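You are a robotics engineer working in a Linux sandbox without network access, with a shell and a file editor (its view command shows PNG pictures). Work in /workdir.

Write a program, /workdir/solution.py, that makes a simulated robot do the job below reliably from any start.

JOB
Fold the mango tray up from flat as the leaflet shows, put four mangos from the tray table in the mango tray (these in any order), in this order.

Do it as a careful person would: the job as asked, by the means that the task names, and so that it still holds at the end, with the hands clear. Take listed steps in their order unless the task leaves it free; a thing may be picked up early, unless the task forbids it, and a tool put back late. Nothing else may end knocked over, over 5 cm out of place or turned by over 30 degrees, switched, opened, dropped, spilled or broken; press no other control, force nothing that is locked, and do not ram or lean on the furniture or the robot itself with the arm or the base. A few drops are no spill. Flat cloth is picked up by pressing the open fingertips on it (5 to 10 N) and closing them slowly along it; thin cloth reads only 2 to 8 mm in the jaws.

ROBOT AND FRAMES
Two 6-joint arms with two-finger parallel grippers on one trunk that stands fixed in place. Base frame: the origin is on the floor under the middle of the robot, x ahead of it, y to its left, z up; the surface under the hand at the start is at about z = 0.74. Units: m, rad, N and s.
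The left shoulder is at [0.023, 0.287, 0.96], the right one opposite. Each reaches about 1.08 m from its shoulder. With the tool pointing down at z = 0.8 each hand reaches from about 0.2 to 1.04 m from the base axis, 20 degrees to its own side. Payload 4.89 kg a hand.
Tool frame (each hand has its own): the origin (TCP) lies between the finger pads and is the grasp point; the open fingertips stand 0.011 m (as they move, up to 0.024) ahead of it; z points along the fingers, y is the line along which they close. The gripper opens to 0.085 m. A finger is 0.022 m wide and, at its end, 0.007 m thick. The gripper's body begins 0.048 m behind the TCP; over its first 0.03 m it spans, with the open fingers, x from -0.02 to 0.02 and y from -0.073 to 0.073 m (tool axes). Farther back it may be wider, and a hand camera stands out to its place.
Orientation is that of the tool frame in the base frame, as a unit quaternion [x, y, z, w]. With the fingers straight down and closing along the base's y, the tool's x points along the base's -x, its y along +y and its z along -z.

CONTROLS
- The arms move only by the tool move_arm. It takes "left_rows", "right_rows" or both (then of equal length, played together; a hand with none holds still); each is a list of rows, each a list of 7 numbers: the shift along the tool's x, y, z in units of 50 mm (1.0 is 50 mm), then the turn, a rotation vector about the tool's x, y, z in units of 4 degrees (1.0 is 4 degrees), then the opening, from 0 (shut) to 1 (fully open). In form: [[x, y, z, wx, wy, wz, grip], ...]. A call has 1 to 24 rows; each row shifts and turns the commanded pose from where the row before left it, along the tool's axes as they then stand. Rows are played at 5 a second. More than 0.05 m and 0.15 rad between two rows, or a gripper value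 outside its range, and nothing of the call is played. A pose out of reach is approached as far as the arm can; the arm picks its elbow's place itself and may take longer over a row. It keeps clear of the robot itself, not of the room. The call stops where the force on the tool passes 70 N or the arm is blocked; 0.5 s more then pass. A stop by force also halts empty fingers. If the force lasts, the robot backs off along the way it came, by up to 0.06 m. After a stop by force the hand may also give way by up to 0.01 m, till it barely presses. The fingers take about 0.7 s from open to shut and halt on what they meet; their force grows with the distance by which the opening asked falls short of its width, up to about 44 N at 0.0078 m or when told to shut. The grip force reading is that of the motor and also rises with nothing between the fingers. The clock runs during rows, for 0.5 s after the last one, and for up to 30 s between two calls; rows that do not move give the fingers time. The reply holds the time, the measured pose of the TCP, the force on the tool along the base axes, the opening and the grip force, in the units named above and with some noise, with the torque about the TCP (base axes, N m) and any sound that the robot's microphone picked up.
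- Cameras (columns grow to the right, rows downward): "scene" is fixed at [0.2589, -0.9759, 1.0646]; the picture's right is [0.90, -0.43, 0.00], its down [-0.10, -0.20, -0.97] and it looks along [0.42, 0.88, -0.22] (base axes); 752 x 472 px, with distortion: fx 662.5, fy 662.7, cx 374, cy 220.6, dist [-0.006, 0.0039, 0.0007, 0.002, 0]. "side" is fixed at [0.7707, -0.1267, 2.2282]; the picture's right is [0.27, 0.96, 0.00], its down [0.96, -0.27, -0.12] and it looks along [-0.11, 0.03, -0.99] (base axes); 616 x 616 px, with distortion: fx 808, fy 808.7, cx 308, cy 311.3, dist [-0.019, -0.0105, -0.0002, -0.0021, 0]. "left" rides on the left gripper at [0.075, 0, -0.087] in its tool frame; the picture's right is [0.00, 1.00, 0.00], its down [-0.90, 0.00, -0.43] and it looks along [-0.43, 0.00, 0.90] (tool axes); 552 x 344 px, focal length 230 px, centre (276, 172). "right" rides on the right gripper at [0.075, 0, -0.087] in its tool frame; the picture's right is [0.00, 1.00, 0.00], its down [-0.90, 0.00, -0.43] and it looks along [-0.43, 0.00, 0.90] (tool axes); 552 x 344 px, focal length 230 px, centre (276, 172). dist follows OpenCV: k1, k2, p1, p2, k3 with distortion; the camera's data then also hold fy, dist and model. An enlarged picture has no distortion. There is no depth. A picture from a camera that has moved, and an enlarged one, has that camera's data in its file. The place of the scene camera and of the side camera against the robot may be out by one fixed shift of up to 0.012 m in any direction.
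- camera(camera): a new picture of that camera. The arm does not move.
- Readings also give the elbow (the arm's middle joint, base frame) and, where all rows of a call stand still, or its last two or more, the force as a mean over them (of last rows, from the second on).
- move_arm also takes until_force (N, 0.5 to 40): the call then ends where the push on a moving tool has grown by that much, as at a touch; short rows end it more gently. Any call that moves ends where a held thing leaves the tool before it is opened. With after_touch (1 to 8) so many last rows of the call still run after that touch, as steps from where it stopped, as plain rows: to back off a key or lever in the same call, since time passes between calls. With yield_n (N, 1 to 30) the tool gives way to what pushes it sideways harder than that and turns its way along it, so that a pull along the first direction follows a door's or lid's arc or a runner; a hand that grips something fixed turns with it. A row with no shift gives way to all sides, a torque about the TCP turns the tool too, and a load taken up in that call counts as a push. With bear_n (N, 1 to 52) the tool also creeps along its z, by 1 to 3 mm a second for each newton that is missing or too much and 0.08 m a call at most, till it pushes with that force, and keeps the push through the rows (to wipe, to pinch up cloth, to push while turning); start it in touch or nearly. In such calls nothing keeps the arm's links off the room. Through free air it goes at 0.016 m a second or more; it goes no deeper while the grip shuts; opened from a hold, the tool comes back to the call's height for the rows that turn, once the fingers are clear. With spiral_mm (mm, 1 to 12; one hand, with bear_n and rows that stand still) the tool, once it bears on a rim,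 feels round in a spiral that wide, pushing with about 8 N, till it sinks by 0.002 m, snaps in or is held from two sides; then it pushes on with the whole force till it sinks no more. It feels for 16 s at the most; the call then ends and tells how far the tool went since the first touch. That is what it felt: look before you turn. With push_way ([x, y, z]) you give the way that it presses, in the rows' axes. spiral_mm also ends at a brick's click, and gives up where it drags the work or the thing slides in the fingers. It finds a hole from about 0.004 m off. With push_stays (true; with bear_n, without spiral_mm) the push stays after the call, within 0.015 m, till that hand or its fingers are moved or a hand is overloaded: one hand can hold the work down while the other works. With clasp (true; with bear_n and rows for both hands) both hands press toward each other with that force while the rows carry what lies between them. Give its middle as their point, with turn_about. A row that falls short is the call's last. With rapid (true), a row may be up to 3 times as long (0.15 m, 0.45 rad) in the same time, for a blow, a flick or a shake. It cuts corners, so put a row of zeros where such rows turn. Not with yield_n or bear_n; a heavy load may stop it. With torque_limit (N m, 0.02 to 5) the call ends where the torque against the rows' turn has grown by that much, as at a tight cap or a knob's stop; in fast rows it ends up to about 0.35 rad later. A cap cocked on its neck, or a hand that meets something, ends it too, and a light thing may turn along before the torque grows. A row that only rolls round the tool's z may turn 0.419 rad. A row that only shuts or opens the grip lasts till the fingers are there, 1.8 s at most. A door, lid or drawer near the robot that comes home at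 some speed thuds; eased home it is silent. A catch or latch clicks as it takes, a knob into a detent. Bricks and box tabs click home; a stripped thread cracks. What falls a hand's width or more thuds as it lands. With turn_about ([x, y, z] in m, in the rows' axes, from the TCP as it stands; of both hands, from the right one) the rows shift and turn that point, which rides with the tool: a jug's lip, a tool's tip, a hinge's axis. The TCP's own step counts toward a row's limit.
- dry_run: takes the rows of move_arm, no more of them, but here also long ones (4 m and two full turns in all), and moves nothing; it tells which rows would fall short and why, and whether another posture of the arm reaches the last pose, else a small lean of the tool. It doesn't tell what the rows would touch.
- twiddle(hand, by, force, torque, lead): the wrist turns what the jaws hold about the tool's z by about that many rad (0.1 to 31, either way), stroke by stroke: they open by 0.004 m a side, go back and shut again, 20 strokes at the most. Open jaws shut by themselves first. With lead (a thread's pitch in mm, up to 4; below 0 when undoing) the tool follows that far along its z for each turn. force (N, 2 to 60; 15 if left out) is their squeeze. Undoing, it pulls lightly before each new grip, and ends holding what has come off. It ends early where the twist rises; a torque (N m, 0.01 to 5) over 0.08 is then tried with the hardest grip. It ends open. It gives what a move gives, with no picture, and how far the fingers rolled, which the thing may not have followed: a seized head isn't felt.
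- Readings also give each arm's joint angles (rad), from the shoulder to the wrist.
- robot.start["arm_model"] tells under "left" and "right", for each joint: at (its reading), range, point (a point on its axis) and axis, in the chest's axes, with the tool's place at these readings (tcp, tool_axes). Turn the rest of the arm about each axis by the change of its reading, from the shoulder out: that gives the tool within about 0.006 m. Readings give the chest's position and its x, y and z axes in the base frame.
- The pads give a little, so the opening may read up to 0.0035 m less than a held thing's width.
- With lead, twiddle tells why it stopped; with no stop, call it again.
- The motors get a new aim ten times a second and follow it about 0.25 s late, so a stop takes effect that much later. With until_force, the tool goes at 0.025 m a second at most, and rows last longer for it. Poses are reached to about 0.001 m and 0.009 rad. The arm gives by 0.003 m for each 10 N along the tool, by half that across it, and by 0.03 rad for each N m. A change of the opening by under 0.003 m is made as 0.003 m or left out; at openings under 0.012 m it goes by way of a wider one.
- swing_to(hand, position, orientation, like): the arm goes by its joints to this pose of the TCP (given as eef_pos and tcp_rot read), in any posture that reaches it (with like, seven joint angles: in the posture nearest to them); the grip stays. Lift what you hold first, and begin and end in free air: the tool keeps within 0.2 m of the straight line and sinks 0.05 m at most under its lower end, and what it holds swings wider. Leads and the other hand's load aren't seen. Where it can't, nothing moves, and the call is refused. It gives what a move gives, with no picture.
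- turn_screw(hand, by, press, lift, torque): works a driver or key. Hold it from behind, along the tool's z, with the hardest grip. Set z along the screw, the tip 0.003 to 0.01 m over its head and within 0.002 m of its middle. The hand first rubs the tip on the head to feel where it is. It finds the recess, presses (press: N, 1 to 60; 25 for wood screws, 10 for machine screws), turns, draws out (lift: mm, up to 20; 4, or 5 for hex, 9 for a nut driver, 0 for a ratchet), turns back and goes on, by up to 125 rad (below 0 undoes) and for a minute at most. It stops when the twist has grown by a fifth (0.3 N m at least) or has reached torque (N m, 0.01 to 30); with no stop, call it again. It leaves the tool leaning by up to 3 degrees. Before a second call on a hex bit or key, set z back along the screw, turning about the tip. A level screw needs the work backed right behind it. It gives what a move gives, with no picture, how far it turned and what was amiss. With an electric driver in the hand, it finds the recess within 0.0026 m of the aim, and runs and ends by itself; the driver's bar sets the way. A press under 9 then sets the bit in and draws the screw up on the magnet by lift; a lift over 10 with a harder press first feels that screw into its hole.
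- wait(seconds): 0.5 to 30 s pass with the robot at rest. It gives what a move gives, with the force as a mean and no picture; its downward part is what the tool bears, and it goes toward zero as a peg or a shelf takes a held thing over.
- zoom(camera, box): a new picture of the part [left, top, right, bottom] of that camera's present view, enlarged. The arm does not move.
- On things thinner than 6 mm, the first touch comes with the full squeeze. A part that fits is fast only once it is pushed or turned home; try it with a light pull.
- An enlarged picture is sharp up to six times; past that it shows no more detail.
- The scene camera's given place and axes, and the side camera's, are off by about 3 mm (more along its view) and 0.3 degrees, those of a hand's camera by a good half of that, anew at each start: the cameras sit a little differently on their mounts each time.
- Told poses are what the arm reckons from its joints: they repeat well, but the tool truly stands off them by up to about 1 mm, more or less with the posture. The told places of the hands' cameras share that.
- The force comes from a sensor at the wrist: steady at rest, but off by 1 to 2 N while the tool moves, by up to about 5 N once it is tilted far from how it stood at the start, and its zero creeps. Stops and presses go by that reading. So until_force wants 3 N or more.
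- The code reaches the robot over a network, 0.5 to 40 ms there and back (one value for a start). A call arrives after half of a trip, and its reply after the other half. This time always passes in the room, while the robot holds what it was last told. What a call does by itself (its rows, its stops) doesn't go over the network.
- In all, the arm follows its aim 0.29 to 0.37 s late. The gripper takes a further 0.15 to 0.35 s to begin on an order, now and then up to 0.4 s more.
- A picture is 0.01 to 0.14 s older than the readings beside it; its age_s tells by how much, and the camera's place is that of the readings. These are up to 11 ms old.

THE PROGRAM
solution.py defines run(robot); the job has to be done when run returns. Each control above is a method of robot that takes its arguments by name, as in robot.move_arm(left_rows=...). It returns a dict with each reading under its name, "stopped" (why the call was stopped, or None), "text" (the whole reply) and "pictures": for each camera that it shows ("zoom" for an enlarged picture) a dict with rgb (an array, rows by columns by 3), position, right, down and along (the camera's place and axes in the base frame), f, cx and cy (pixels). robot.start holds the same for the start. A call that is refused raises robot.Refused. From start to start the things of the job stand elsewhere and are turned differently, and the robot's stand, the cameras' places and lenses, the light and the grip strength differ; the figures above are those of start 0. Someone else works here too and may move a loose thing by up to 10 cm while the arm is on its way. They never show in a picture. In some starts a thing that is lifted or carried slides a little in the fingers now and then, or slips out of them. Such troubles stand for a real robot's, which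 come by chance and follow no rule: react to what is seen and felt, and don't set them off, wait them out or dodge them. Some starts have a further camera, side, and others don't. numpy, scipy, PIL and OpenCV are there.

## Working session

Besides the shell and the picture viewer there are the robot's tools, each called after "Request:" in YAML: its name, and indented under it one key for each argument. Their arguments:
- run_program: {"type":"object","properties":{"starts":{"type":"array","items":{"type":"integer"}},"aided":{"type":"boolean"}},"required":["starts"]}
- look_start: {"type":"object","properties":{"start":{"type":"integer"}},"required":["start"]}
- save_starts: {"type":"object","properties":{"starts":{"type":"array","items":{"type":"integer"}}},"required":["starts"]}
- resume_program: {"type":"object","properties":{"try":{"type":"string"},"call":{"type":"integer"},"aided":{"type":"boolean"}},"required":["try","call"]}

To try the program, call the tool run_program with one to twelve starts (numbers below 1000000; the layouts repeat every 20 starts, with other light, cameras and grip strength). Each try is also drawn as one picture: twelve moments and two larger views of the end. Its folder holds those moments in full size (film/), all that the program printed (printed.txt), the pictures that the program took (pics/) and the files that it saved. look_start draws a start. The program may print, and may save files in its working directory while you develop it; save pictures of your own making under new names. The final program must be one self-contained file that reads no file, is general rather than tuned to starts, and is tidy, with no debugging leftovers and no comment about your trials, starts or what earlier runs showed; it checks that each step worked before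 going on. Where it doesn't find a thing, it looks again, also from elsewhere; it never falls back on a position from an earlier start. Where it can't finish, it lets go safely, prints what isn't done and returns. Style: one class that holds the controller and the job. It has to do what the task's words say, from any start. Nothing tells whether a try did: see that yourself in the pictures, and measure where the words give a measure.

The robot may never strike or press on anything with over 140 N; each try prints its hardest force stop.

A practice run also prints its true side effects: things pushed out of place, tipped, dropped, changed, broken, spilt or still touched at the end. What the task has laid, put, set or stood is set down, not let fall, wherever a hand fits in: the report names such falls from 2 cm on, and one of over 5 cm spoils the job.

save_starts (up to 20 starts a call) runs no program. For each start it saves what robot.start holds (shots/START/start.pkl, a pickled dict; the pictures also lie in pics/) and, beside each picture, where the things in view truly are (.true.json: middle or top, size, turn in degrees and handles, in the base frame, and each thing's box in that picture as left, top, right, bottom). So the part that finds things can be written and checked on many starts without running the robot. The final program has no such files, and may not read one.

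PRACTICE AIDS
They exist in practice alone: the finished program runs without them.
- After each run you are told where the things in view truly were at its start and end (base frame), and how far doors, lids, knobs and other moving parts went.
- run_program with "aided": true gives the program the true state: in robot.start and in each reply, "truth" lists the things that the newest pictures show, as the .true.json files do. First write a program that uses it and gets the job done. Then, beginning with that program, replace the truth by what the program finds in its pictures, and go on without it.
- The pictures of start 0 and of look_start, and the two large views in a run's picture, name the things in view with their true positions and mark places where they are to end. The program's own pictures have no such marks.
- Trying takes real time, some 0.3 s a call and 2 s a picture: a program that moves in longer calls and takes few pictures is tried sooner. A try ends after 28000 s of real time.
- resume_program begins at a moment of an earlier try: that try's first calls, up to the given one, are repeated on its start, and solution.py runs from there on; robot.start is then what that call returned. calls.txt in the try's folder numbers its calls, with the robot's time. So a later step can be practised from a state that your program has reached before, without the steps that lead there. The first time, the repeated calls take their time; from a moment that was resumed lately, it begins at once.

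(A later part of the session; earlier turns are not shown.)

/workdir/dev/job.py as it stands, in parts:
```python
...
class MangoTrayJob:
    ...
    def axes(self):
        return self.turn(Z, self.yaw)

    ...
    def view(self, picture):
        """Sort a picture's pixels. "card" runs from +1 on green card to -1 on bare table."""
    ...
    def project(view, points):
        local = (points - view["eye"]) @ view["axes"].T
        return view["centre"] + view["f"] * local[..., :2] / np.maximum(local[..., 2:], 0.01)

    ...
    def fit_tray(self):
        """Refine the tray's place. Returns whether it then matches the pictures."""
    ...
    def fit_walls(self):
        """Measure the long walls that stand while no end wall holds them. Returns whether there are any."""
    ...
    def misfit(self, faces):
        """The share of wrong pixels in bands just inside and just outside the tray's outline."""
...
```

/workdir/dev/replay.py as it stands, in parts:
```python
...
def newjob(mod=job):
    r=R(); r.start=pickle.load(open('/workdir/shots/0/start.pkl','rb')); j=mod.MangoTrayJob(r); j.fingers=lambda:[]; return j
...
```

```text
truly, parts that move: mango tray right front ear turns from 90 (shut) to 0 (open) degrees: 0 at the start, -78.8 to 90 on the way, 89.6 at the end; mango tray left inner wall turns from 90 (shut) to 0 (open) degrees: 0 at the start, 0 to 130.8 on the way, 90.8 at the end; mango tray right inner wall turns from 90 (shut) to 0 (open) degrees: 0 at the start, 0 to 138.6 on the way, 91.2 at the end; mango tray left wall top turns from 90 (shut) to 0 (open) degrees: 0 at the start, -0.4 to 90.2 on the way, 88.6 at the end; mango tray right wall top turns from 90 (shut) to 0 (open) degrees: 0 at the start, -0.6 to 89.5 on the way, 88.2 at the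 end; mango tray left outer wall turns from 90 (shut) to 0 (open) degrees: 0 at the start, 0 to 90.4 on the way, 89.6 at the end; mango tray left back ear turns from 90 (shut) to 0 (open) degrees: 0 at the start, -78.3 to 90 on the way, 89.6 at the end; mango tray right outer wall turns from 90 (shut) to 0 (open) degrees: 0 at the start, -0.3 to 90.4 on the way, 89.6 at the end
The tray is folded and holds four mangos.

start 715307: the program ran to its end; ended at 426 s after 266 calls; force stops 0; side effects: none; picture: runs/074_start715307/film.png
truly, at the start (base frame, m): mango tray middle [0.618, -0.008, 0.741], turned -69.0 degrees; mango middle [0.525, 0.337, 0.765], turned -3.0 degrees; mango tray inside top [0.622, -0.006, 0.743], turned -69.0 degrees; mango middle [0.721, -0.381, 0.765], turned 11.0 degrees; mango middle [0.539, -0.357, 0.765], turned 19.0 degrees; mango middle [0.808, 0.328, 0.765], turned -32.0 degrees; mango tray right inner wall middle [0.712, -0.248, 0.741], turned to 0.0 degrees (shut 90.0, open 0.0); mango tray right wall top middle [0.699, -0.213, 0.741], turned to 0.0 degrees (shut 90.0, open 0.0); mango tray right outer wall middle [0.685, -0.178, 0.741], turned to 0.0 degrees (shut 90.0, open 0.0); mango tray right front ear middle [0.582, -0.215, 0.741], turned to 0.0 degrees (shut 90.0, open 0.0); mango tray left back ear middle [0.655, 0.2, 0.741], turned to 0.0 degrees (shut 90.0, open 0.0); mango tray right back ear middle [0.786, -0.135, 0.741], turned to 0.0 degrees (shut 90.0, open 0.0); mango tray left outer wall middle [0.552, 0.163, 0.741], turned to 0.0 degrees (shut 90.0, open 0.0); mango tray left wall top middle [0.538, 0.198, 0.741], turned to 0.0 degrees (shut 90.0, open 0.0); mango tray left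 inner wall middle [0.525, 0.233, 0.741], turned to 0.0 degrees (shut 90.0, open 0.0); leaflet middle [0.904, -0.037, 0.873], turned -83.0 degrees
truly, at the end (base frame, m): mango tray middle [0.622, -0.011, 0.741], turned -70.0 degrees; mango middle [0.583, 0.091, 0.769], turned 25.0 degrees; mango tray inside top [0.625, -0.009, 0.743], turned -70.0 degrees; mango middle [0.651, -0.117, 0.769], turned 18.0 degrees; mango middle [0.602, 0.035, 0.769], turned 22.0 degrees; mango middle [0.63, -0.047, 0.768], turned 22.0 degrees; mango tray left wall top middle [0.571, 0.125, 0.811], turned to 88.1 degrees (shut 90.0, open 0.0); mango tray right wall top middle [0.672, -0.147, 0.811], turned to 85.9 degrees (shut 90.0, open 0.0); mango tray left inner wall middle [0.572, 0.122, 0.777], turned to 91.3 degrees (shut 90.0, open 0.0); mango tray left outer wall middle [0.57, 0.129, 0.776], turned to 89.6 degrees (shut 90.0, open 0.0); mango tray left back ear middle [0.61, 0.14, 0.775], turned to 89.6 degrees (shut 90.0, open 0.0); mango tray left front ear middle [0.532, 0.111, 0.775], turned to 89.6 degrees (shut 90.0, open 0.0); mango tray right front ear middle [0.633, -0.161, 0.775], turned to 89.6 degrees (shut 90.0, open 0.0); mango tray right inner wall middle [0.671, -0.143, 0.777], turned to 93.5 degrees (shut 90.0, open 0.0); mango tray right outer wall middle [0.674, -0.15, 0.776], turned to 89.6 degrees (shut 90.0, open 0.0); mango tray front wall middle [0.55, -0.037, 0.776], turned to 89.3 degrees (shut 90.0, open 0.0)
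truly, parts that move: mango tray right inner wall turns from 90 (shut) to 0 (open) degrees: 0 at the start, -0.1 to 136.6 on the way, 93.5 at the end; mango tray right wall top turns from 90 (shut) to 0 (open) degrees: 0 at the start, -0.4 to 88.7 on the way, 85.9 at the end; mango tray right outer wall turns from 90 (shut) to 0 (open) degrees: 0 at the start, -0.6 to 90.4 on the way, 89.6 at the end; mango tray right front ear turns from 90 (shut) to 0 (open) degrees: 0 at the start, -76.6 to 90 on the way, 89.6 at the end; mango tray left back ear turns from 90 (shut) to 0 (open) degrees: 0 at the start, -78.8 to 90 on the way, 89.6 at the end; mango tray right back ear turns from 90 (shut) to 0 (open) degrees: 0 at the start, -78.8 to 90 on the way, 89.6 at the end; mango tray left outer wall turns from 90 (shut) to 0 (open) degrees: 0 at the start, 0 to 90.4 on the way, 89.6 at the end; mango tray left wall top turns from 90 (shut) to 0 (open) degrees: 0 at the start, -0.6 to 89.6 on the way, 88.1 at the end
Folding the left end wall: the tray is not where it was.
The tray is folded and holds four mangos.

start 826408: the program ran to its end; ended at 450 s after 292 calls; force stops 1, the hardest at 70 N; side effects: none; picture: runs/074_start826408/film.png
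truly, at the start (base frame, m): mango tray middle [0.675, -0.115, 0.741], turned 87.0 degrees; mango middle [0.873, -0.498, 0.765], turned -7.0 degrees; mango tray inside top [0.671, -0.115, 0.743], turned 87.0 degrees; mango middle [0.649, 0.292, 0.765], turned 5.0 degrees; mango middle [0.597, -0.426, 0.765], turned 26.0 degrees; mango middle [0.799, 0.321, 0.765], turned -32.0 degrees; mango tray left wall top middle [0.665, -0.336, 0.742], turned to 0.0 degrees (shut 90.0, open 0.0); mango tray left outer wall middle [0.667, -0.298, 0.742], turned to 0.0 degrees (shut 90.0, open 0.0); mango tray left inner wall middle [0.663, -0.373, 0.742], turned to 0.0 degrees (shut 90.0, open 0.0); mango tray left back ear middle [0.557, -0.29, 0.742], turned to 0.1 degrees (shut 90.0, open 0.0); mango tray left front ear middle [0.776, -0.3, 0.741], turned to 0.0 degrees (shut 90.0, open 0.0); mango tray right inner wall middle [0.687, 0.143, 0.742], turned to 0.0 degrees (shut 90.0, open 0.0); mango tray right wall top middle [0.685, 0.106, 0.742], turned to 0.0 degrees (shut 90.0, open 0.0); mango tray right back ear middle [0.574, 0.07, 0.742], turned to 0.0 degrees (shut 90.0, open 0.0); mango tray right outer wall middle [0.683, 0.068, 0.742], turned to 0.0 degrees (shut 90.0, open 0.0); mango tray back wall middle [0.564, -0.11, 0.741], turned to 0.0 degrees (shut 90.0, open 0.0)
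truly, at the end (base frame, m): mango tray middle [0.682, -0.114, 0.741], turned 89.0 degrees; mango middle [0.672, -0.225, 0.768], turned 1.0 degrees; mango tray inside top [0.678, -0.114, 0.743], turned 89.0 degrees; mango middle [0.681, -0.006, 0.769], turned 2.0 degrees; mango middle [0.679, -0.166, 0.769], turned -2.0 degrees; mango middle [0.681, -0.087, 0.768], turned -2.0 degrees; mango tray left wall top middle [0.679, -0.26, 0.811], turned to 87.2 degrees (shut 90.0, open 0.0); mango tray right wall top middle [0.684, 0.031, 0.811], turned to 88.7 degrees (shut 90.0, open 0.0); mango tray left back ear middle [0.637, -0.259, 0.775], turned to 89.6 degrees (shut 90.0, open 0.0); mango tray left inner wall middle [0.679, -0.256, 0.777], turned to 92.2 degrees (shut 90.0, open 0.0); mango tray right back ear middle [0.642, 0.032, 0.775], turned to 89.6 degrees (shut 90.0, open 0.0); mango tray left outer wall middle [0.679, -0.263, 0.776], turned to 89.6 degrees (shut 90.0, open 0.0); mango tray right inner wall middle [0.684, 0.027, 0.777], turned to 90.7 degrees (shut 90.0, open 0.0); mango tray right outer wall middle [0.684, 0.034, 0.776], turned to 89.6 degrees (shut 90.0, open 0.0); mango tray left front ear middle [0.721, -0.26, 0.775], turned to 89.6 degrees (shut 90.0, open 0.0); mango tray right front ear middle [0.726, 0.03, 0.775], turned to 89.6 degrees (shut 90.0, open 0.0)
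truly, parts that move: mango tray left wall top turns from 90 (shut) to 0 (open) degrees: 0 at the start, -0.5 to 88.3 on the way, 87.2 at the end; mango tray left outer wall turns from 90 (shut) to 0 (open) degrees: 0 at the start, -0.3 to 90.4 on the way, 89.6 at the end; mango tray left inner wall turns from 90 (shut) to 0 (open) degrees: 0 at the start, 0 to 138.6 on the way, 92.2 at the end; mango tray left back ear turns from 90 (shut) to 0 (open) degrees: 0.1 at the start, -73 to 90 on the way, 89.6 at the end; mango tray left front ear turns from 90 (shut) to 0 (open) degrees: 0 at the start, -78.5 to 90 on the way, 89.6 at the end; mango tray right inner wall turns from 90 (shut) to 0 (open) degrees: 0 at the start, -0.1 to 122.2 on the way, 90.7 at the end; mango tray right wall top turns from 90 (shut) to 0 (open) degrees: 0 at the start, -0.3 to 90.8 on the way, 88.7 at the end; mango tray right back ear turns from 90 (shut) to 0 (open) degrees: 0 at the start, -73 to 90.5 on the way, 89.6 at the end
Folding the front wall: stopped in row 3 (left hand): the force on the tool passed its limit at 70 N (the readings are from after the stop); the commanded pose is now the measured one.
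The tray is folded and holds four mangos.

start 937510: the program ran to its end; ended at 419 s after 264 calls; force stops 0; side effects: none; picture: runs/074_start937510/film.png
truly, at the start (base frame, m): mango tray middle [0.569, -0.137, 0.741], turned 100.0 degrees; mango middle [0.61, -0.489, 0.765], turned -31.0 degrees; mango tray inside top [0.565, -0.138, 0.743], turned 100.0 degrees; mango middle [0.754, 0.157, 0.765], turned 22.0 degrees; mango middle [0.438, -0.476, 0.765], turned 1.0 degrees; mango middle [0.437, 0.297, 0.765], turned -17.0 degrees; mango tray right wall top middle [0.532, 0.081, 0.741], turned to 0.0 degrees (shut 90.0, open 0.0); mango tray right outer wall middle [0.538, 0.043, 0.741], turned to 0.0 degrees (shut 90.0, open 0.0); mango tray right inner wall middle [0.526, 0.118, 0.741], turned to 0.0 degrees (shut 90.0, open 0.0); mango tray right front ear middle [0.647, 0.059, 0.741], turned to 0.0 degrees (shut 90.0, open 0.0); mango tray right back ear middle [0.431, 0.022, 0.741], turned to 0.0 degrees (shut 90.0, open 0.0); mango tray left inner wall middle [0.612, -0.392, 0.741], turned to 0.0 degrees (shut 90.0, open 0.0); mango tray left wall top middle [0.606, -0.355, 0.741], turned to 0.0 degrees (shut 90.0, open 0.0); mango tray front wall middle [0.678, -0.118, 0.741], turned to 0.0 degrees (shut 90.0, open 0.0); mango tray left outer wall middle [0.599, -0.317, 0.741], turned to 0.0 degrees (shut 90.0, open 0.0); mango tray back wall middle [0.459, -0.156, 0.741], turned to 0.0 degrees (shut 90.0, open 0.0)
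truly, at the end (base frame, m): mango tray middle [0.565, -0.138, 0.741], turned 99.0 degrees; mango middle [0.572, -0.183, 0.769], turned 10.0 degrees; mango tray inside top [0.561, -0.139, 0.743], turned 99.0 degrees; mango middle [0.546, -0.038, 0.769], turned 10.0 degrees; mango middle [0.573, -0.248, 0.768], turned 10.0 degrees; mango middle [0.558, -0.11, 0.768], turned 11.0 degrees; mango tray right wall top middle [0.542, 0.005, 0.811], turned to 89.7 degrees (shut 90.0, open 0.0); mango tray left wall top middle [0.588, -0.282, 0.811], turned to 88.2 degrees (shut 90.0, open 0.0); mango tray right inner wall middle [0.543, 0.001, 0.776], turned to 89.7 degrees (shut 90.0, open 0.0); mango tray right outer wall middle [0.542, 0.008, 0.776], turned to 89.6 degrees (shut 90.0, open 0.0); mango tray right back ear middle [0.501, -0.002, 0.775], turned to 89.6 degrees (shut 90.0, open 0.0); mango tray left back ear middle [0.546, -0.288, 0.775], turned to 89.6 degrees (shut 90.0, open 0.0); mango tray left inner wall middle [0.587, -0.278, 0.777], turned to 91.2 degrees (shut 90.0, open 0.0); mango tray left outer wall middle [0.588, -0.285, 0.776], turned to 89.6 degrees (shut 90.0, open 0.0); mango tray right front ear middle [0.584, 0.012, 0.775], turned to 89.6 degrees (shut 90.0, open 0.0); mango tray left front ear middle [0.629, -0.275, 0.775], turned to 89.6 degrees (shut 90.0, open 0.0)
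truly, parts that move: mango tray right wall top turns from 90 (shut) to 0 (open) degrees: 0 at the start, -0.4 to 91 on the way, 89.7 at the end; mango tray right outer wall turns from 90 (shut) to 0 (open) degrees: 0 at the start, 0 to 90.4 on the way, 89.6 at the end; mango tray right inner wall turns from 90 (shut) to 0 (open) degrees: 0 at the start, 0 to 125.4 on the way, 89.7 at the end; mango tray right front ear turns from 90 (shut) to 0 (open) degrees: 0 at the start, -78.6 to 90 on the way, 89.6 at the end; mango tray right back ear turns from 90 (shut) to 0 (open) degrees: 0 at the start, -76.1 to 90.3 on the way, 89.6 at the end; mango tray left inner wall turns from 90 (shut) to 0 (open) degrees: 0 at the start, 0 to 138.5 on the way, 91.2 at the end; mango tray left wall top turns from 90 (shut) to 0 (open) degrees: 0 at the start, -0.4 to 89.2 on the way, 88.2 at the end; mango tray front wall turns from 90 (shut) to 0 (open) degrees: 0 at the start, 0 to 161.6 on the way, 89.2 at the end
The tray is folded and holds four mangos.

start 148612: the program ran to its end; ended at 432 s after 271 calls; force stops 0; side effects: none; picture: runs/074_start148612/film.png
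truly, at the start (base frame, m): mango tray middle [0.698, 0.149, 0.741], turned -80.0 degrees; mango middle [0.8, 0.519, 0.765], turned -15.0 degrees; mango tray inside top [0.702, 0.15, 0.743], turned -80.0 degrees; mango middle [0.588, 0.483, 0.765], turned -7.0 degrees; mango middle [0.865, -0.222, 0.765], turned -7.0 degrees; mango middle [0.646, -0.316, 0.765], turned 19.0 degrees; mango tray left inner wall middle [0.652, 0.403, 0.741], turned to 0.0 degrees (shut 90.0, open 0.0); mango tray left wall top middle [0.659, 0.367, 0.741], turned to 0.0 degrees (shut 90.0, open 0.0); mango tray left outer wall middle [0.666, 0.329, 0.741], turned to 0.0 degrees (shut 90.0, open 0.0); mango tray left front ear middle [0.558, 0.307, 0.741], turned to 0.0 degrees (shut 90.0, open 0.0); mango tray left back ear middle [0.774, 0.346, 0.741], turned to 0.0 degrees (shut 90.0, open 0.0); mango tray right front ear middle [0.623, -0.047, 0.741], turned to 0.0 degrees (shut 90.0, open 0.0); mango tray front wall middle [0.589, 0.129, 0.741], turned to 0.0 degrees (shut 90.0, open 0.0); mango tray back wall middle [0.808, 0.169, 0.741], turned to 0.0 degrees (shut 90.0, open 0.0); mango tray right inner wall middle [0.745, -0.105, 0.741], turned to 0.0 degrees (shut 90.0, open 0.0); mango tray right wall top middle [0.738, -0.068, 0.741], turned to 0.0 degrees (shut 90.0, open 0.0)
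truly, at the end (base frame, m): mango tray middle [0.7, 0.153, 0.741], turned -80.0 degrees; mango middle [0.695, 0.204, 0.769], turned 7.0 degrees; mango tray inside top [0.704, 0.154, 0.743], turned -80.0 degrees; mango middle [0.679, 0.258, 0.768], turned 20.0 degrees; mango middle [0.719, 0.045, 0.769], turned 10.0 degrees; mango middle [0.702, 0.124, 0.768], turned 11.0 degrees; mango tray left wall top middle [0.674, 0.296, 0.811], turned to 86.4 degrees (shut 90.0, open 0.0); mango tray right wall top middle [0.726, 0.01, 0.811], turned to 88.2 degrees (shut 90.0, open 0.0); mango tray left inner wall middle [0.675, 0.292, 0.777], turned to 93.0 degrees (shut 90.0, open 0.0); mango tray left outer wall middle [0.674, 0.299, 0.776], turned to 89.6 degrees (shut 90.0, open 0.0); mango tray left front ear middle [0.633, 0.289, 0.775], turned to 89.6 degrees (shut 90.0, open 0.0); mango tray right front ear middle [0.685, 0.003, 0.775], turned to 89.6 degrees (shut 90.0, open 0.0); mango tray left back ear middle [0.716, 0.303, 0.775], turned to 89.6 degrees (shut 90.0, open 0.0); mango tray right inner wall middle [0.725, 0.014, 0.777], turned to 91.2 degrees (shut 90.0, open 0.0); mango tray right outer wall middle [0.727, 0.007, 0.776], turned to 89.6 degrees (shut 90.0, open 0.0); mango tray right back ear middle [0.767, 0.018, 0.775], turned to 89.6 degrees (shut 90.0, open 0.0)
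truly, parts that move: mango tray left inner wall turns from 90 (shut) to 0 (open) degrees: 0 at the start, 0 to 128.6 on the way, 93 at the end; mango tray left wall top turns from 90 (shut) to 0 (open) degrees: 0 at the start, -0.4 to 88.6 on the way, 86.4 at the end; mango tray left outer wall turns from 90 (shut) to 0 (open) degrees: 0 at the start, 0 to 90.4 on the way, 89.6 at the end; mango tray left front ear turns from 90 (shut) to 0 (open) degrees: 0 at the start, -78.9 to 90.5 on the way, 89.6 at the end; mango tray left back ear turns from 90 (shut) to 0 (open) degrees: 0 at the start, -78.5 to 90 on the way, 89.6 at the end; mango tray right front ear turns from 90 (shut) to 0 (open) degrees: 0 at the start, -78.9 to 90.1 on the way, 89.6 at the end; mango tray front wall turns from 90 (shut) to 0 (open) degrees: 0 at the start, 0 to 162 on the way, 89.3 at the end; mango tray back wall turns from 90 (shut) to 0 (open) degrees: 0 at the start, 0 to 161.6 on the way, 89.3 at the end
The tray is folded and holds four mangos.

start 259714: the program ran to its end; ended at 445 s after 287 calls; force stops 0; side effects: none; picture: runs/074_start259714/film.png
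truly, at the start (base frame, m): mango tray middle [0.6, 0.027, 0.741], turned -84.0 degrees; mango middle [0.454, 0.426, 0.765], turned 23.0 degrees; mango tray inside top [0.604, 0.028, 0.743], turned -84.0 degrees; mango middle [0.601, -0.351, 0.765], turned 23.0 degrees; mango middle [0.447, -0.307, 0.765], turned -4.0 degrees; mango middle [0.697, 0.3, 0.765], turned -10.0 degrees; mango tray left wall top middle [0.578, 0.247, 0.741], turned to 0.0 degrees (shut 90.0, open 0.0); mango tray left outer wall middle [0.581, 0.209, 0.741], turned to 0.0 degrees (shut 90.0, open 0.0); mango tray left inner wall middle [0.574, 0.284, 0.741], turned to 0.0 degrees (shut 90.0, open 0.0); mango tray left front ear middle [0.473, 0.195, 0.741], turned to 0.0 degrees (shut 90.0, open 0.0); mango tray left back ear middle [0.691, 0.217, 0.741], turned to 0.0 degrees (shut 90.0, open 0.0); mango tray right inner wall middle [0.625, -0.23, 0.741], turned to 0.0 degrees (shut 90.0, open 0.0); mango tray right wall top middle [0.622, -0.192, 0.741], turned to 0.0 degrees (shut 90.0, open 0.0); mango tray front wall middle [0.489, 0.016, 0.741], turned to 0.0 degrees (shut 90.0, open 0.0); mango tray back wall middle [0.71, 0.038, 0.741], turned to 0.0 degrees (shut 90.0, open 0.0); mango tray right outer wall middle [0.618, -0.155, 0.741], turned to 0.0 degrees (shut 90.0, open 0.0)
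truly, at the end (base frame, m): mango tray middle [0.603, 0.027, 0.741], turned -85.0 degrees; mango middle [0.588, 0.135, 0.769], turned 7.0 degrees; mango tray inside top [0.607, 0.028, 0.743], turned -85.0 degrees; mango middle [0.605, -0.022, 0.769], turned 3.0 degrees; mango middle [0.606, -0.083, 0.769], turned 6.0 degrees; mango middle [0.598, 0.055, 0.768], turned 6.0 degrees; mango tray left wall top middle [0.59, 0.172, 0.811], turned to 88.1 degrees (shut 90.0, open 0.0); mango tray right wall top middle [0.615, -0.117, 0.811], turned to 90.2 degrees (shut 90.0, open 0.0); mango tray left inner wall middle [0.59, 0.168, 0.777], turned to 91.3 degrees (shut 90.0, open 0.0); mango tray left outer wall middle [0.59, 0.175, 0.776], turned to 89.6 degrees (shut 90.0, open 0.0); mango tray right front ear middle [0.573, -0.121, 0.775], turned to 89.6 degrees (shut 90.0, open 0.0); mango tray left front ear middle [0.548, 0.168, 0.775], turned to 89.6 degrees (shut 90.0, open 0.0); mango tray right inner wall middle [0.615, -0.113, 0.776], turned to 89.2 degrees (shut 90.0, open 0.0); mango tray right outer wall middle [0.616, -0.121, 0.776], turned to 89.6 degrees (shut 90.0, open 0.0); mango tray left back ear middle [0.632, 0.176, 0.775], turned to 89.6 degrees (shut 90.0, open 0.0); mango tray right back ear middle [0.657, -0.114, 0.775], turned to 89.6 degrees (shut 90.0, open 0.0)
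truly, parts that move: mango tray left wall top turns from 90 (shut) to 0 (open) degrees: 0 at the start, -0.2 to 89.9 on the way, 88.1 at the end; mango tray left outer wall turns from 90 (shut) to 0 (open) degrees: 0 at the start, 0 to 90.4 on the way, 89.6 at the end; mango tray left inner wall turns from 90 (shut) to 0 (open) degrees: 0 at the start, 0 to 121.5 on the way, 91.3 at the end; mango tray left front ear turns from 90 (shut) to 0 (open) degrees: 0 at the start, -74 to 90.5 on the way, 89.6 at the end; mango tray left back ear turns from 90 (shut) to 0 (open) degrees: 0 at the start, -78.9 to 90.3 on the way, 89.6 at the end; mango tray right inner wall turns from 90 (shut) to 0 (open) degrees: 0 at the start, 0 to 137.7 on the way, 89.2 at the end; mango tray right wall top turns from 90 (shut) to 0 (open) degrees: 0 at the start, -0.5 to 91.8 on the way, 90.2 at the end; mango tray front wall turns from 90 (shut) to 0 (open) degrees: 0 at the start, 0 to 161.4 on the way, 89.3 at the end
The tray is folded and holds four mangos.

start 360816: the program ran to its end; ended at 440 s after 270 calls; force stops 0; side effects: none; picture: runs/074_start360816/film.png
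truly, at the start (base frame, m): mango tray middle [0.587, -0.048, 0.741], turned -85.0 degrees; mango middle [0.525, 0.259, 0.765], turned -5.0 degrees; mango tray inside top [0.591, -0.048, 0.743], turned -85.0 degrees; mango middle [0.729, -0.432, 0.765], turned -42.0 degrees; mango middle [0.751, 0.351, 0.765], turned 21.0 degrees; mango middle [0.522, -0.429, 0.765], turned -21.0 degrees; mango tray right inner wall middle [0.61, -0.305, 0.741], turned to 0.0 degrees (shut 90.0, open 0.0); mango tray right wall top middle [0.607, -0.268, 0.741], turned to 0.0 degrees (shut 90.0, open 0.0); mango tray right outer wall middle [0.603, -0.231, 0.741], turned to 0.0 degrees (shut 90.0, open 0.0); mango tray left inner wall middle [0.565, 0.209, 0.741], turned to 0.0 degrees (shut 90.0, open 0.0); mango tray left wall top middle [0.568, 0.172, 0.741], turned to 0.0 degrees (shut 90.0, open 0.0); mango tray right front ear middle [0.494, -0.237, 0.741], turned to 0.0 degrees (shut 90.0, open 0.0); mango tray left outer wall middle [0.572, 0.134, 0.741], turned to 0.0 degrees (shut 90.0, open 0.0); mango tray right back ear middle [0.712, -0.218, 0.741], turned to 0.0 degrees (shut 90.0, open 0.0); mango tray left back ear middle [0.681, 0.14, 0.741], turned to 0.0 degrees (shut 90.0, open 0.0); mango tray left front ear middle [0.463, 0.122, 0.741], turned to 0.0 degrees (shut 90.0, open 0.0)
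truly, at the end (base frame, m): mango tray middle [0.59, -0.043, 0.741], turned -85.0 degrees; mango middle [0.581, 0.065, 0.769], turned 5.0 degrees; mango tray inside top [0.594, -0.043, 0.743], turned -85.0 degrees; mango middle [0.593, -0.153, 0.769], turned 4.0 degrees; mango middle [0.594, -0.092, 0.769], turned 5.0 degrees; mango middle [0.585, -0.014, 0.768], turned 3.0 degrees; mango tray left wall top middle [0.578, 0.102, 0.811], turned to 88.4 degrees (shut 90.0, open 0.0); mango tray right wall top middle [0.602, -0.188, 0.811], turned to 89.8 degrees (shut 90.0, open 0.0); mango tray right front ear middle [0.56, -0.191, 0.775], turned to 89.6 degrees (shut 90.0, open 0.0); mango tray left inner wall middle [0.579, 0.098, 0.777], turned to 91.0 degrees (shut 90.0, open 0.0); mango tray left front ear middle [0.536, 0.098, 0.775], turned to 89.6 degrees (shut 90.0, open 0.0); mango tray left outer wall middle [0.578, 0.105, 0.776], turned to 89.6 degrees (shut 90.0, open 0.0); mango tray right inner wall middle [0.602, -0.184, 0.776], turned to 89.6 degrees (shut 90.0, open 0.0); mango tray right outer wall middle [0.602, -0.191, 0.776], turned to 89.6 degrees (shut 90.0, open 0.0); mango tray left back ear middle [0.62, 0.105, 0.775], turned to 89.6 degrees (shut 90.0, open 0.0); mango tray right back ear middle [0.644, -0.184, 0.775], turned to 89.6 degrees (shut 90.0, open 0.0)
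truly, parts that move: mango tray right inner wall turns from 90 (shut) to 0 (open) degrees: 0 at the start, 0 to 138.1 on the way, 89.6 at the end; mango tray right wall top turns from 90 (shut) to 0 (open) degrees: 0 at the start, -0.3 to 90.8 on the way, 89.8 at the end; mango tray right outer wall turns from 90 (shut) to 0 (open) degrees: 0 at the start, -0.8 to 90.4 on the way, 89.6 at the end; mango tray left inner wall turns from 90 (shut) to 0 (open) degrees: 0 at the start, 0 to 125.5 on the way, 91 at the end; mango tray left wall top turns from 90 (shut) to 0 (open) degrees: 0 at the start, -0.4 to 90.6 on the way, 88.4 at the end; mango tray right front ear turns from 90 (shut) to 0 (open) degrees: 0 at the start, -75.8 to 90.1 on the way, 89.6 at the end; mango tray left outer wall turns from 90 (shut) to 0 (open) degrees: 0 at the start, 0 to 90.4 on the way, 89.6 at the end; mango tray right back ear turns from 90 (shut) to 0 (open) degrees: 0 at the start, -78.6 to 90.1 on the way, 89.6 at the end
The tray is folded and holds four mangos.

start 471917: the program ran to its end; ended at 404 s after 263 calls; force stops 0; side effects: none; picture: runs/074_start471917/film.png
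truly, at the start (base frame, m): mango tray middle [0.738, -0.074, 0.741], turned 81.0 degrees; mango middle [0.646, -0.464, 0.765], turned 42.0 degrees; mango tray inside top [0.734, -0.074, 0.743], turned 81.0 degrees; mango middle [0.652, 0.293, 0.765], turned 0.0 degrees; mango middle [0.922, 0.196, 0.765], turned 31.0 degrees; mango middle [0.836, -0.448, 0.765], turned -12.0 degrees; mango tray left back ear middle [0.602, -0.235, 0.741], turned to 0.0 degrees (shut 90.0, open 0.0); mango tray left inner wall middle [0.698, -0.33, 0.741], turned to 0.0 degrees (shut 90.0, open 0.0); mango tray left wall top middle [0.704, -0.293, 0.741], turned to 0.0 degrees (shut 90.0, open 0.0); mango tray left outer wall middle [0.71, -0.255, 0.741], turned to 0.0 degrees (shut 90.0, open 0.0); mango tray right back ear middle [0.657, 0.12, 0.741], turned to 0.0 degrees (shut 90.0, open 0.0); mango tray back wall middle [0.628, -0.057, 0.741], turned to 0.0 degrees (shut 90.0, open 0.0); mango tray left front ear middle [0.819, -0.269, 0.741], turned to 0.0 degrees (shut 90.0, open 0.0); mango tray right outer wall middle [0.766, 0.106, 0.741], turned to 0.0 degrees (shut 90.0, open 0.0); mango tray right wall top middle [0.772, 0.144, 0.741], turned to 0.0 degrees (shut 90.0, open 0.0); mango tray right inner wall middle [0.778, 0.181, 0.741], turned to 0.0 degrees (shut 90.0, open 0.0)
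truly, at the end (base frame, m): mango tray middle [0.742, -0.073, 0.741], turned 81.0 degrees; mango middle [0.753, 0.035, 0.768], turned -3.0 degrees; mango tray inside top [0.738, -0.073, 0.743], turned 81.0 degrees; mango middle [0.724, -0.182, 0.769], turned -8.0 degrees; mango middle [0.751, -0.023, 0.769], turned -10.0 degrees; mango middle [0.733, -0.104, 0.768], turned -8.0 degrees; mango tray left wall top middle [0.719, -0.217, 0.811], turned to 88.1 degrees (shut 90.0, open 0.0); mango tray right wall top middle [0.765, 0.07, 0.811], turned to 89.1 degrees (shut 90.0, open 0.0); mango tray left inner wall middle [0.719, -0.213, 0.777], turned to 91.3 degrees (shut 90.0, open 0.0); mango tray left outer wall middle [0.718, -0.22, 0.776], turned to 89.6 degrees (shut 90.0, open 0.0); mango tray left back ear middle [0.677, -0.21, 0.775], turned to 89.6 degrees (shut 90.0, open 0.0); mango tray right back ear middle [0.724, 0.077, 0.775], turned to 89.6 degrees (shut 90.0, open 0.0); mango tray right inner wall middle [0.765, 0.066, 0.777], turned to 90.3 degrees (shut 90.0, open 0.0); mango tray right outer wall middle [0.766, 0.073, 0.776], turned to 89.6 degrees (shut 90.0, open 0.0); mango tray left front ear middle [0.76, -0.223, 0.775], turned to 89.6 degrees (shut 90.0, open 0.0); mango tray right front ear middle [0.807, 0.063, 0.775], turned to 89.6 degrees (shut 90.0, open 0.0)
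truly, parts that move: mango tray left back ear turns from 90 (shut) to 0 (open) degrees: 0 at the start, -72.6 to 90.1 on the way, 89.6 at the end; mango tray left inner wall turns from 90 (shut) to 0 (open) degrees: 0 at the start, 0 to 138.7 on the way, 91.3 at the end; mango tray left wall top turns from 90 (shut) to 0 (open) degrees: 0 at the start, -0.4 to 90.1 on the way, 88.1 at the end; mango tray left outer wall turns from 90 (shut) to 0 (open) degrees: 0 at the start, -0.2 to 90.5 on the way, 89.6 at the end; mango tray right back ear turns from 90 (shut) to 0 (open) degrees: 0 at the start, -72.6 to 90 on the way, 89.6 at the end; mango tray back wall turns from 90 (shut) to 0 (open) degrees: 0 at the start, 0 to 161.1 on the way, 89.3 at the end; mango tray left front ear turns from 90 (shut) to 0 (open) degrees: 0 at the start, -78.1 to 90.1 on the way, 89.6 at the end; mango tray right outer wall turns from 90 (shut) to 0 (open) degrees: 0 at the start, 0 to 90.4 on the way, 89.6 at the end
The tray is folded and holds four mangos.

start 582041: the program ran to its end; ended at 398 s after 252 calls; force stops 0; side effects: none; picture: runs/074_start582041/film.png
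truly, at the start (base frame, m): mango tray middle [0.58, 0.04, 0.741], turned 70.0 degrees; mango middle [0.69, -0.366, 0.765], turned 3.0 degrees; mango tray inside top [0.577, 0.042, 0.743], turned 70.0 degrees; mango middle [0.687, 0.398, 0.765], turned -21.0 degrees; mango middle [0.521, -0.361, 0.765], turned 14.0 degrees; mango middle [0.501, 0.413, 0.765], turned -44.0 degrees; mango tray right inner wall middle [0.67, 0.282, 0.741], turned to 0.0 degrees (shut 90.0, open 0.0); mango tray right wall top middle [0.657, 0.248, 0.741], turned to 0.0 degrees (shut 90.0, open 0.0); mango tray right outer wall middle [0.644, 0.212, 0.741], turned to 0.0 degrees (shut 90.0, open 0.0); mango tray left front ear middle [0.621, -0.166, 0.741], turned to 0.0 degrees (shut 90.0, open 0.0); mango tray left inner wall middle [0.49, -0.202, 0.741], turned to 0.0 degrees (shut 90.0, open 0.0); mango tray right front ear middle [0.746, 0.171, 0.741], turned to 0.0 degrees (shut 90.0, open 0.0); mango tray left wall top middle [0.503, -0.167, 0.741], turned to 0.0 degrees (shut 90.0, open 0.0); mango tray right back ear middle [0.54, 0.247, 0.741], turned to 0.0 degrees (shut 90.0, open 0.0); mango tray left outer wall middle [0.517, -0.131, 0.741], turned to 0.0 degrees (shut 90.0, open 0.0); mango tray left back ear middle [0.415, -0.09, 0.741], turned to 0.0 degrees (shut 90.0, open 0.0)
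truly, at the end (base frame, m): mango tray middle [0.579, 0.041, 0.741], turned 69.0 degrees; mango middle [0.613, 0.147, 0.768], turned -21.0 degrees; mango tray inside top [0.576, 0.043, 0.743], turned 69.0 degrees; mango middle [0.532, -0.057, 0.769], turned -24.0 degrees; mango middle [0.594, 0.09, 0.768], turned -18.0 degrees; mango middle [0.566, 0.013, 0.768], turned -19.0 degrees; mango tray left wall top middle [0.527, -0.094, 0.811], turned to 88.5 degrees (shut 90.0, open 0.0); mango tray right wall top middle [0.631, 0.177, 0.811], turned to 88.4 degrees (shut 90.0, open 0.0); mango tray left inner wall middle [0.529, -0.091, 0.777], turned to 90.9 degrees (shut 90.0, open 0.0); mango tray left outer wall middle [0.526, -0.097, 0.776], turned to 89.6 degrees (shut 90.0, open 0.0); mango tray left front ear middle [0.566, -0.109, 0.775], turned to 89.6 degrees (shut 90.0, open 0.0); mango tray left back ear middle [0.488, -0.079, 0.775], turned to 89.6 degrees (shut 90.0, open 0.0); mango tray right back ear middle [0.592, 0.192, 0.775], turned to 89.6 degrees (shut 90.0, open 0.0); mango tray right inner wall middle [0.63, 0.174, 0.777], turned to 91.6 degrees (shut 90.0, open 0.0); mango tray right outer wall middle [0.633, 0.18, 0.776], turned to 89.6 degrees (shut 90.0, open 0.0); mango tray back wall middle [0.507, 0.069, 0.776], turned to 89.3 degrees (shut 90.0, open 0.0)
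truly, parts that move: mango tray right inner wall turns from 90 (shut) to 0 (open) degrees: 0 at the start, 0 to 125.2 on the way, 91.6 at the end; mango tray right wall top turns from 90 (shut) to 0 (open) degrees: 0 at the start, -0.3 to 90.1 on the way, 88.4 at the end; mango tray right outer wall turns from 90 (shut) to 0 (open) degrees: 0 at the start, 0 to 90.5 on the way, 89.6 at the end; mango tray left front ear turns from 90 (shut) to 0 (open) degrees: 0 at the start, -78.9 to 90 on the way, 89.6 at the end; mango tray left inner wall turns from 90 (shut) to 0 (open) degrees: 0 at the start, 0 to 128 on the way, 90.9 at the end; mango tray right front ear turns from 90 (shut) to 0 (open) degrees: 0 at the start, -78.9 to 90 on the way, 89.6 at the end; mango tray left wall top turns from 90 (shut) to 0 (open) degrees: 0 at the start, -0.6 to 90.4 on the way, 88.5 at the end; mango tray right back ear turns from 90 (shut) to 0 (open) degrees: 0 at the start, -76.2 to 90 on the way, 89.6 at the end
The tray is folded and holds four mangos.

start 693155: the program ran to its end; ended at 467 s after 294 calls; force stops 0; side effects: none; picture: runs/074_start693155/film.png
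truly, at the start (base frame, m): mango tray middle [0.518, -0.058, 0.741], turned -68.0 degrees; mango middle [0.533, 0.365, 0.765], turned -23.0 degrees; mango tray inside top [0.521, -0.057, 0.743], turned -68.0 degrees; mango middle [0.68, -0.389, 0.765], turned -12.0 degrees; mango middle [0.461, 0.251, 0.765], turned -3.0 degrees; mango middle [0.482, -0.468, 0.765], turned -4.0 degrees; mango tray left back ear middle [0.553, 0.15, 0.741], turned to -0.0 degrees (shut 90.0, open 0.0); mango tray left inner wall middle [0.422, 0.182, 0.742], turned to 0.0 degrees (shut 90.0, open 0.0); mango tray left wall top middle [0.436, 0.147, 0.742], turned to 0.0 degrees (shut 90.0, open 0.0); mango tray left outer wall middle [0.45, 0.112, 0.742], turned to 0.0 degrees (shut 90.0, open 0.0); mango tray right inner wall middle [0.613, -0.298, 0.742], turned to -0.0 degrees (shut 90.0, open 0.0); mango tray right wall top middle [0.599, -0.263, 0.742], turned to -0.0 degrees (shut 90.0, open 0.0); mango tray right outer wall middle [0.585, -0.228, 0.742], turned to 0.0 degrees (shut 90.0, open 0.0); mango tray right front ear middle [0.482, -0.266, 0.742], turned to 0.0 degrees (shut 90.0, open 0.0); mango tray right back ear middle [0.686, -0.184, 0.742], turned to 0.0 degrees (shut 90.0, open 0.0); mango tray back wall middle [0.621, -0.017, 0.741], turned to -0.0 degrees (shut 90.0, open 0.0)
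truly, at the end (base frame, m): mango tray middle [0.521, -0.061, 0.741], turned -68.0 degrees; mango middle [0.479, 0.04, 0.768], turned 25.0 degrees; mango tray inside top [0.525, -0.06, 0.743], turned -68.0 degrees; mango middle [0.562, -0.163, 0.769], turned 22.0 degrees; mango middle [0.535, -0.109, 0.769], turned 20.0 degrees; mango middle [0.509, -0.034, 0.768], turned 21.0 degrees; mango tray left wall top middle [0.467, 0.073, 0.811], turned to 89.6 degrees (shut 90.0, open 0.0); mango tray right wall top middle [0.576, -0.196, 0.811], turned to 88.0 degrees (shut 90.0, open 0.0); mango tray left inner wall middle [0.469, 0.07, 0.777], turned to 89.8 degrees (shut 90.0, open 0.0); mango tray left outer wall middle [0.466, 0.077, 0.776], turned to 89.6 degrees (shut 90.0, open 0.0); mango tray left back ear middle [0.506, 0.089, 0.775], turned to 89.6 degrees (shut 90.0, open 0.0); mango tray right front ear middle [0.537, -0.211, 0.775], turned to 89.6 degrees (shut 90.0, open 0.0); mango tray left front ear middle [0.428, 0.058, 0.775], turned to 89.6 degrees (shut 90.0, open 0.0); mango tray right inner wall middle [0.574, -0.192, 0.777], turned to 91.4 degrees (shut 90.0, open 0.0); mango tray right outer wall middle [0.577, -0.199, 0.776], turned to 89.6 degrees (shut 90.0, open 0.0); mango tray front wall middle [0.45, -0.09, 0.776], turned to 89.3 degrees (shut 90.0, open 0.0)
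truly, parts that move: mango tray left back ear turns from 90 (shut) to 0 (open) degrees: -0 at the start, -78.3 to 90 on the way, 89.6 at the end; mango tray left inner wall turns from 90 (shut) to 0 (open) degrees: 0 at the start, 0 to 125.6 on the way, 89.8 at the end; mango tray left wall top turns from 90 (shut) to 0 (open) degrees: 0 at the start, -0.2 to 91.7 on the way, 89.6 at the end; mango tray left outer wall turns from 90 (shut) to 0 (open) degrees: 0 at the start, 0 to 90.4 on the way, 89.6 at the end; mango tray right inner wall turns from 90 (shut) to 0 (open) degrees: -0 at the start, -0.1 to 139 on the way, 91.4 at the end; mango tray right wall top turns from 90 (shut) to 0 (open) degrees: -0 at the start, -0.5 to 89.3 on the way, 88 at the end; mango tray right outer wall turns from 90 (shut) to 0 (open) degrees: 0 at the start, -0.2 to 90.4 on the way, 89.6 at the end; mango tray right front ear turns from 90 (shut) to 0 (open) degrees: 0 at the start, -76.1 to 90 on the way, 89.6 at the end
The tray is folded and holds four mangos.
```

```bash
cd /workdir; python3 - <<'E'
import glob
from PIL import Image, ImageDraw
ds=sorted(glob.glob('runs/074_*'))
W,H=320,200
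sheet=Image.new('RGB',(4*W,3*H))
for i,d in enumerate(ds):
    f=sorted(glob.glob(d+'/pics/*_left.png'))[-1]
    im=Image.open(f).convert('RGB').resize((W,H)); ImageDraw.Draw(im).text((4,4),d[5:],fill=(255,0,255))
    sheet.paste(im,(i%4*W,i//4*H))
sheet.save('/tmp/s.png')
E
grep -v -E "s (move_arm|camera)$" runs/074_start593103/calls.txt | head; awk '{printf "%s:%s%s ", $1,$2,($4=="camera"?"c":"")}' runs/074_start593103/calls.txt | cut -c700-2000; echo; awk '$4=="camera"{printf "%s:%s ", $1,$2}' runs/074_start715307/calls.txt; echo; ls runs/074_start715307/pics/*.png | xargs -n1 basename | tr '\n' ' '
```

```text
149.8 86:152.3 87:153.2 88:154.5 89:156.0 90:158.8 91:158.8c 92:158.8c 93:163.0 94:163.0c 95:163.0c 96:167.6 97:169.1 98:170.2 99:171.1 100:172.0 101:173.5 102:174.4 103:179.6 104:182.9 105:186.8 106:193.0 107:194.3 108:197.5 109:198.4 110:199.3 111:200.2 112:201.1 113:203.8 114:204.7 115:205.6 116:206.5 117:208.2 118:209.1 119:211.7 120:212.6 121:213.5 122:215.2 123:216.1 124:217.0 125:218.4 126:219.3 127:220.2 128:221.1 129:222.0 130:223.0 131:225.2 132:226.2 133:227.1 134:227.9 135:228.8 136:230.1 137:231.8 138:233.3 139:234.6 140:236.5 141:236.5c 142:236.5c 143:240.9 144:240.9c 145:240.9c 146:245.5 147:247.0 148:248.1 149:249.0 150:250.5 151:251.4 152:256.6 153:259.9 154:263.8 155:269.3 156:270.6 157:272.7 158:273.6 159:274.5 160:275.4 161:278.6 162:279.5 163:280.4 164:281.3 165:283.0 166:283.9 167:284.8 168:285.7 169:287.1 170:288.1 171:289.3 172:291.0 173:292.5 174:293.8 175:295.7 176:295.7c 177:295.7c 178:297.5 179:297.5c 180:297.6c 181:299.5 182:301.6 183:301.6c 184:302.7 185:305.3 186:307.0 187:309.4 188:311.6 189:313.6 190:313.6c 191:313.7c 192:314.6 193:318.4 194:320.1 195:321.8 196:322.9 197:324.7 198:324.8c 199:324.8c 200:326.7 201:329.8 202:329.8c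 203:331.6 204:334.2 205:335.9 206:338.3 207:339.8 208:342.7 209:342.7c 210:342.7c 211:343.7 212:347.5 213:349.2 214:350.9

2:3.0 3:3.1 5:5.5 6:5.5 26:45.6 27:45.6 29:48.2 30:48.3 46:78.5 47:78.5 49:81.4 50:81.4 65:112.0 66:112.0 68:115.1 69:115.1 88:155.3 89:155.3 91:158.9 92:159.0 96:164.4 97:164.5 99:168.5 100:168.5 136:230.0 137:230.0 139:235.2 140:235.2 173:294.0 174:294.1 176:297.0 177:297.0 180:301.1 187:312.9 188:312.9 195:324.1 196:324.2 199:328.3 206:339.4 207:339.4 214:350.8 215:350.8 218:356.1 225:368.8 226:368.8 233:380.1 234:380.1 237:384.1 238:384.1 246:398.8 247:398.9 250:403.2 257:414.4 258:414.5 265:425.8 266:425.8 
000_left.png 000_right.png 000_scene.png 000_side.png 002_left.png 003_right.png 006_left.png 007_right.png 033_left.png 034_right.png 037_left.png 038_right.png 059_left.png 060_right.png 062_left.png 063_right.png 083_left.png 084_right.png 086_left.png 087_right.png 111_left.png 112_right.png 114_left.png 115_right.png 120_left.png 121_right.png 123_left.png 124_right.png 166_left.png 167_right.png 169_left.png 170_right.png 207_left.png 208_right.png 210_left.png 211_right.png 214_left.png 222_left.png 223_right.png 231_left.png 232_right.png 235_right.png 243_left.png 244_right.png 251_left.png 252_right.png 256_left.png 263_left.png 264_right.png 272_left.png 273_right.png 276_left.png 277_right.png 286_left.png 287_right.png 290_right.png 297_left.png 298_right.png 306_left.png 307_right.png 
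```

View /tmp/s.png

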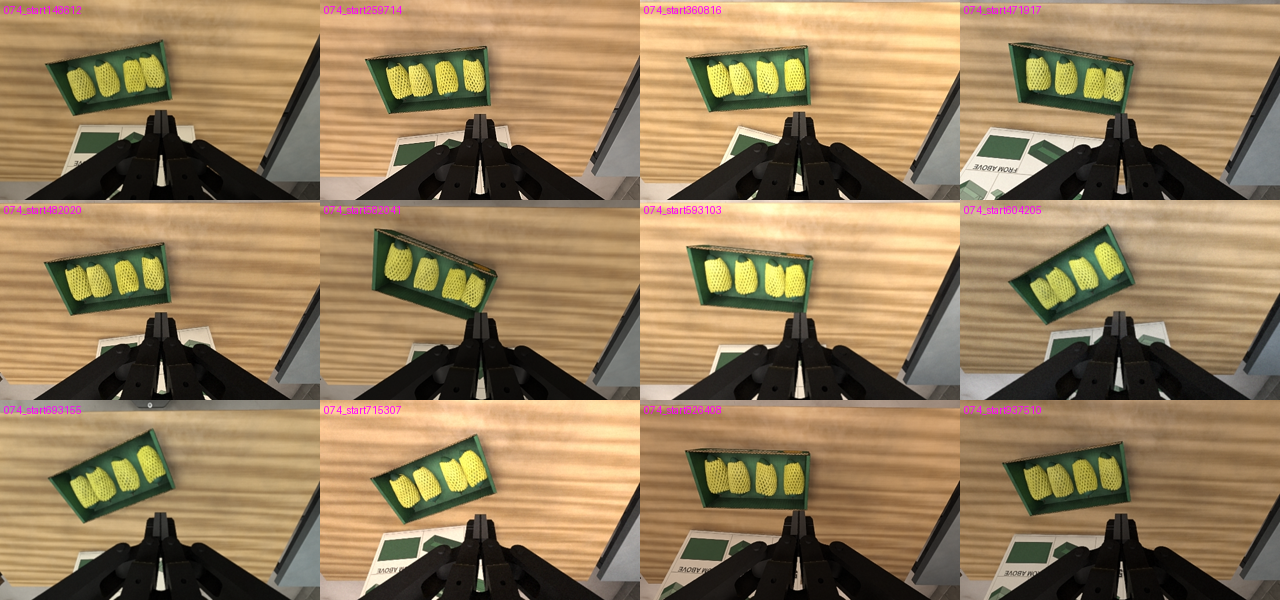

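```bash
cd /workdir; cat > /tmp/t.py <<'E'
import sys; sys.path.insert(0,'/workdir/dev')
import numpy as np, replay, cv2
from PIL import Image
d='runs/074_start715307/pics/'
j=replay.newjob(); j.origin=np.array([0.62,-0.01,0.74]); j.yaw=21
j.shape.update({('wall',1):86,('wall',-1):86,**{('ear',s,e):86 for s in (1,-1) for e in (1,-1)}})
tiles=[]
for a,b in ((111,112),(114,115),(120,121),(123,124)):
    ps=[replay.pic(f'{d}{a}_left.png'),replay.pic(f'{d}{b}_right.png')]
    j.views=[j.view(p) for p in ps]
    ok=j.fit_tray()
    if a in (111,120): j.fit_walls(); ok=j.fit_tray()
    faces=[j.faces(v,j.shape) for v in j.views]
    print(a,ok,round(j.misfit(faces),3),np.round(j.origin*1000,1),round(j.yaw,1),j.shape['wall',1],j.shape['wall',-1],[p.get('age_s') for p in ps])
    if a in (114,123):
        row=[]
        for p,v,f in zip(ps,j.views,faces):
            im=p['rgb'].copy()
            for face in f: cv2.polylines(im,[np.rint(j.project(v,j.origin+face@j.axes.T)).astype(np.int32)],True,(255,0,255),1)
            row.append(im)
        tiles.append(np.hstack(row))
Image.fromarray(np.vstack(tiles)).save('/tmp/s.png')
E
python3 /tmp/t.py
```

```text
111 True 0.063 [623.4  -5.9 740. ] 21.1 88 86 [0.021, 0.047]
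114 True 0.018 [615.8 -13.  740. ] 20.3 88 86 [0.042, 0.035]
120 True 0.039 [623.5  -6.3 740. ] 20.9 88 86 [0.021, 0.047]
123 True 0.018 [616. -13. 740.] 20.3 88 86 [0.044, 0.037]
```

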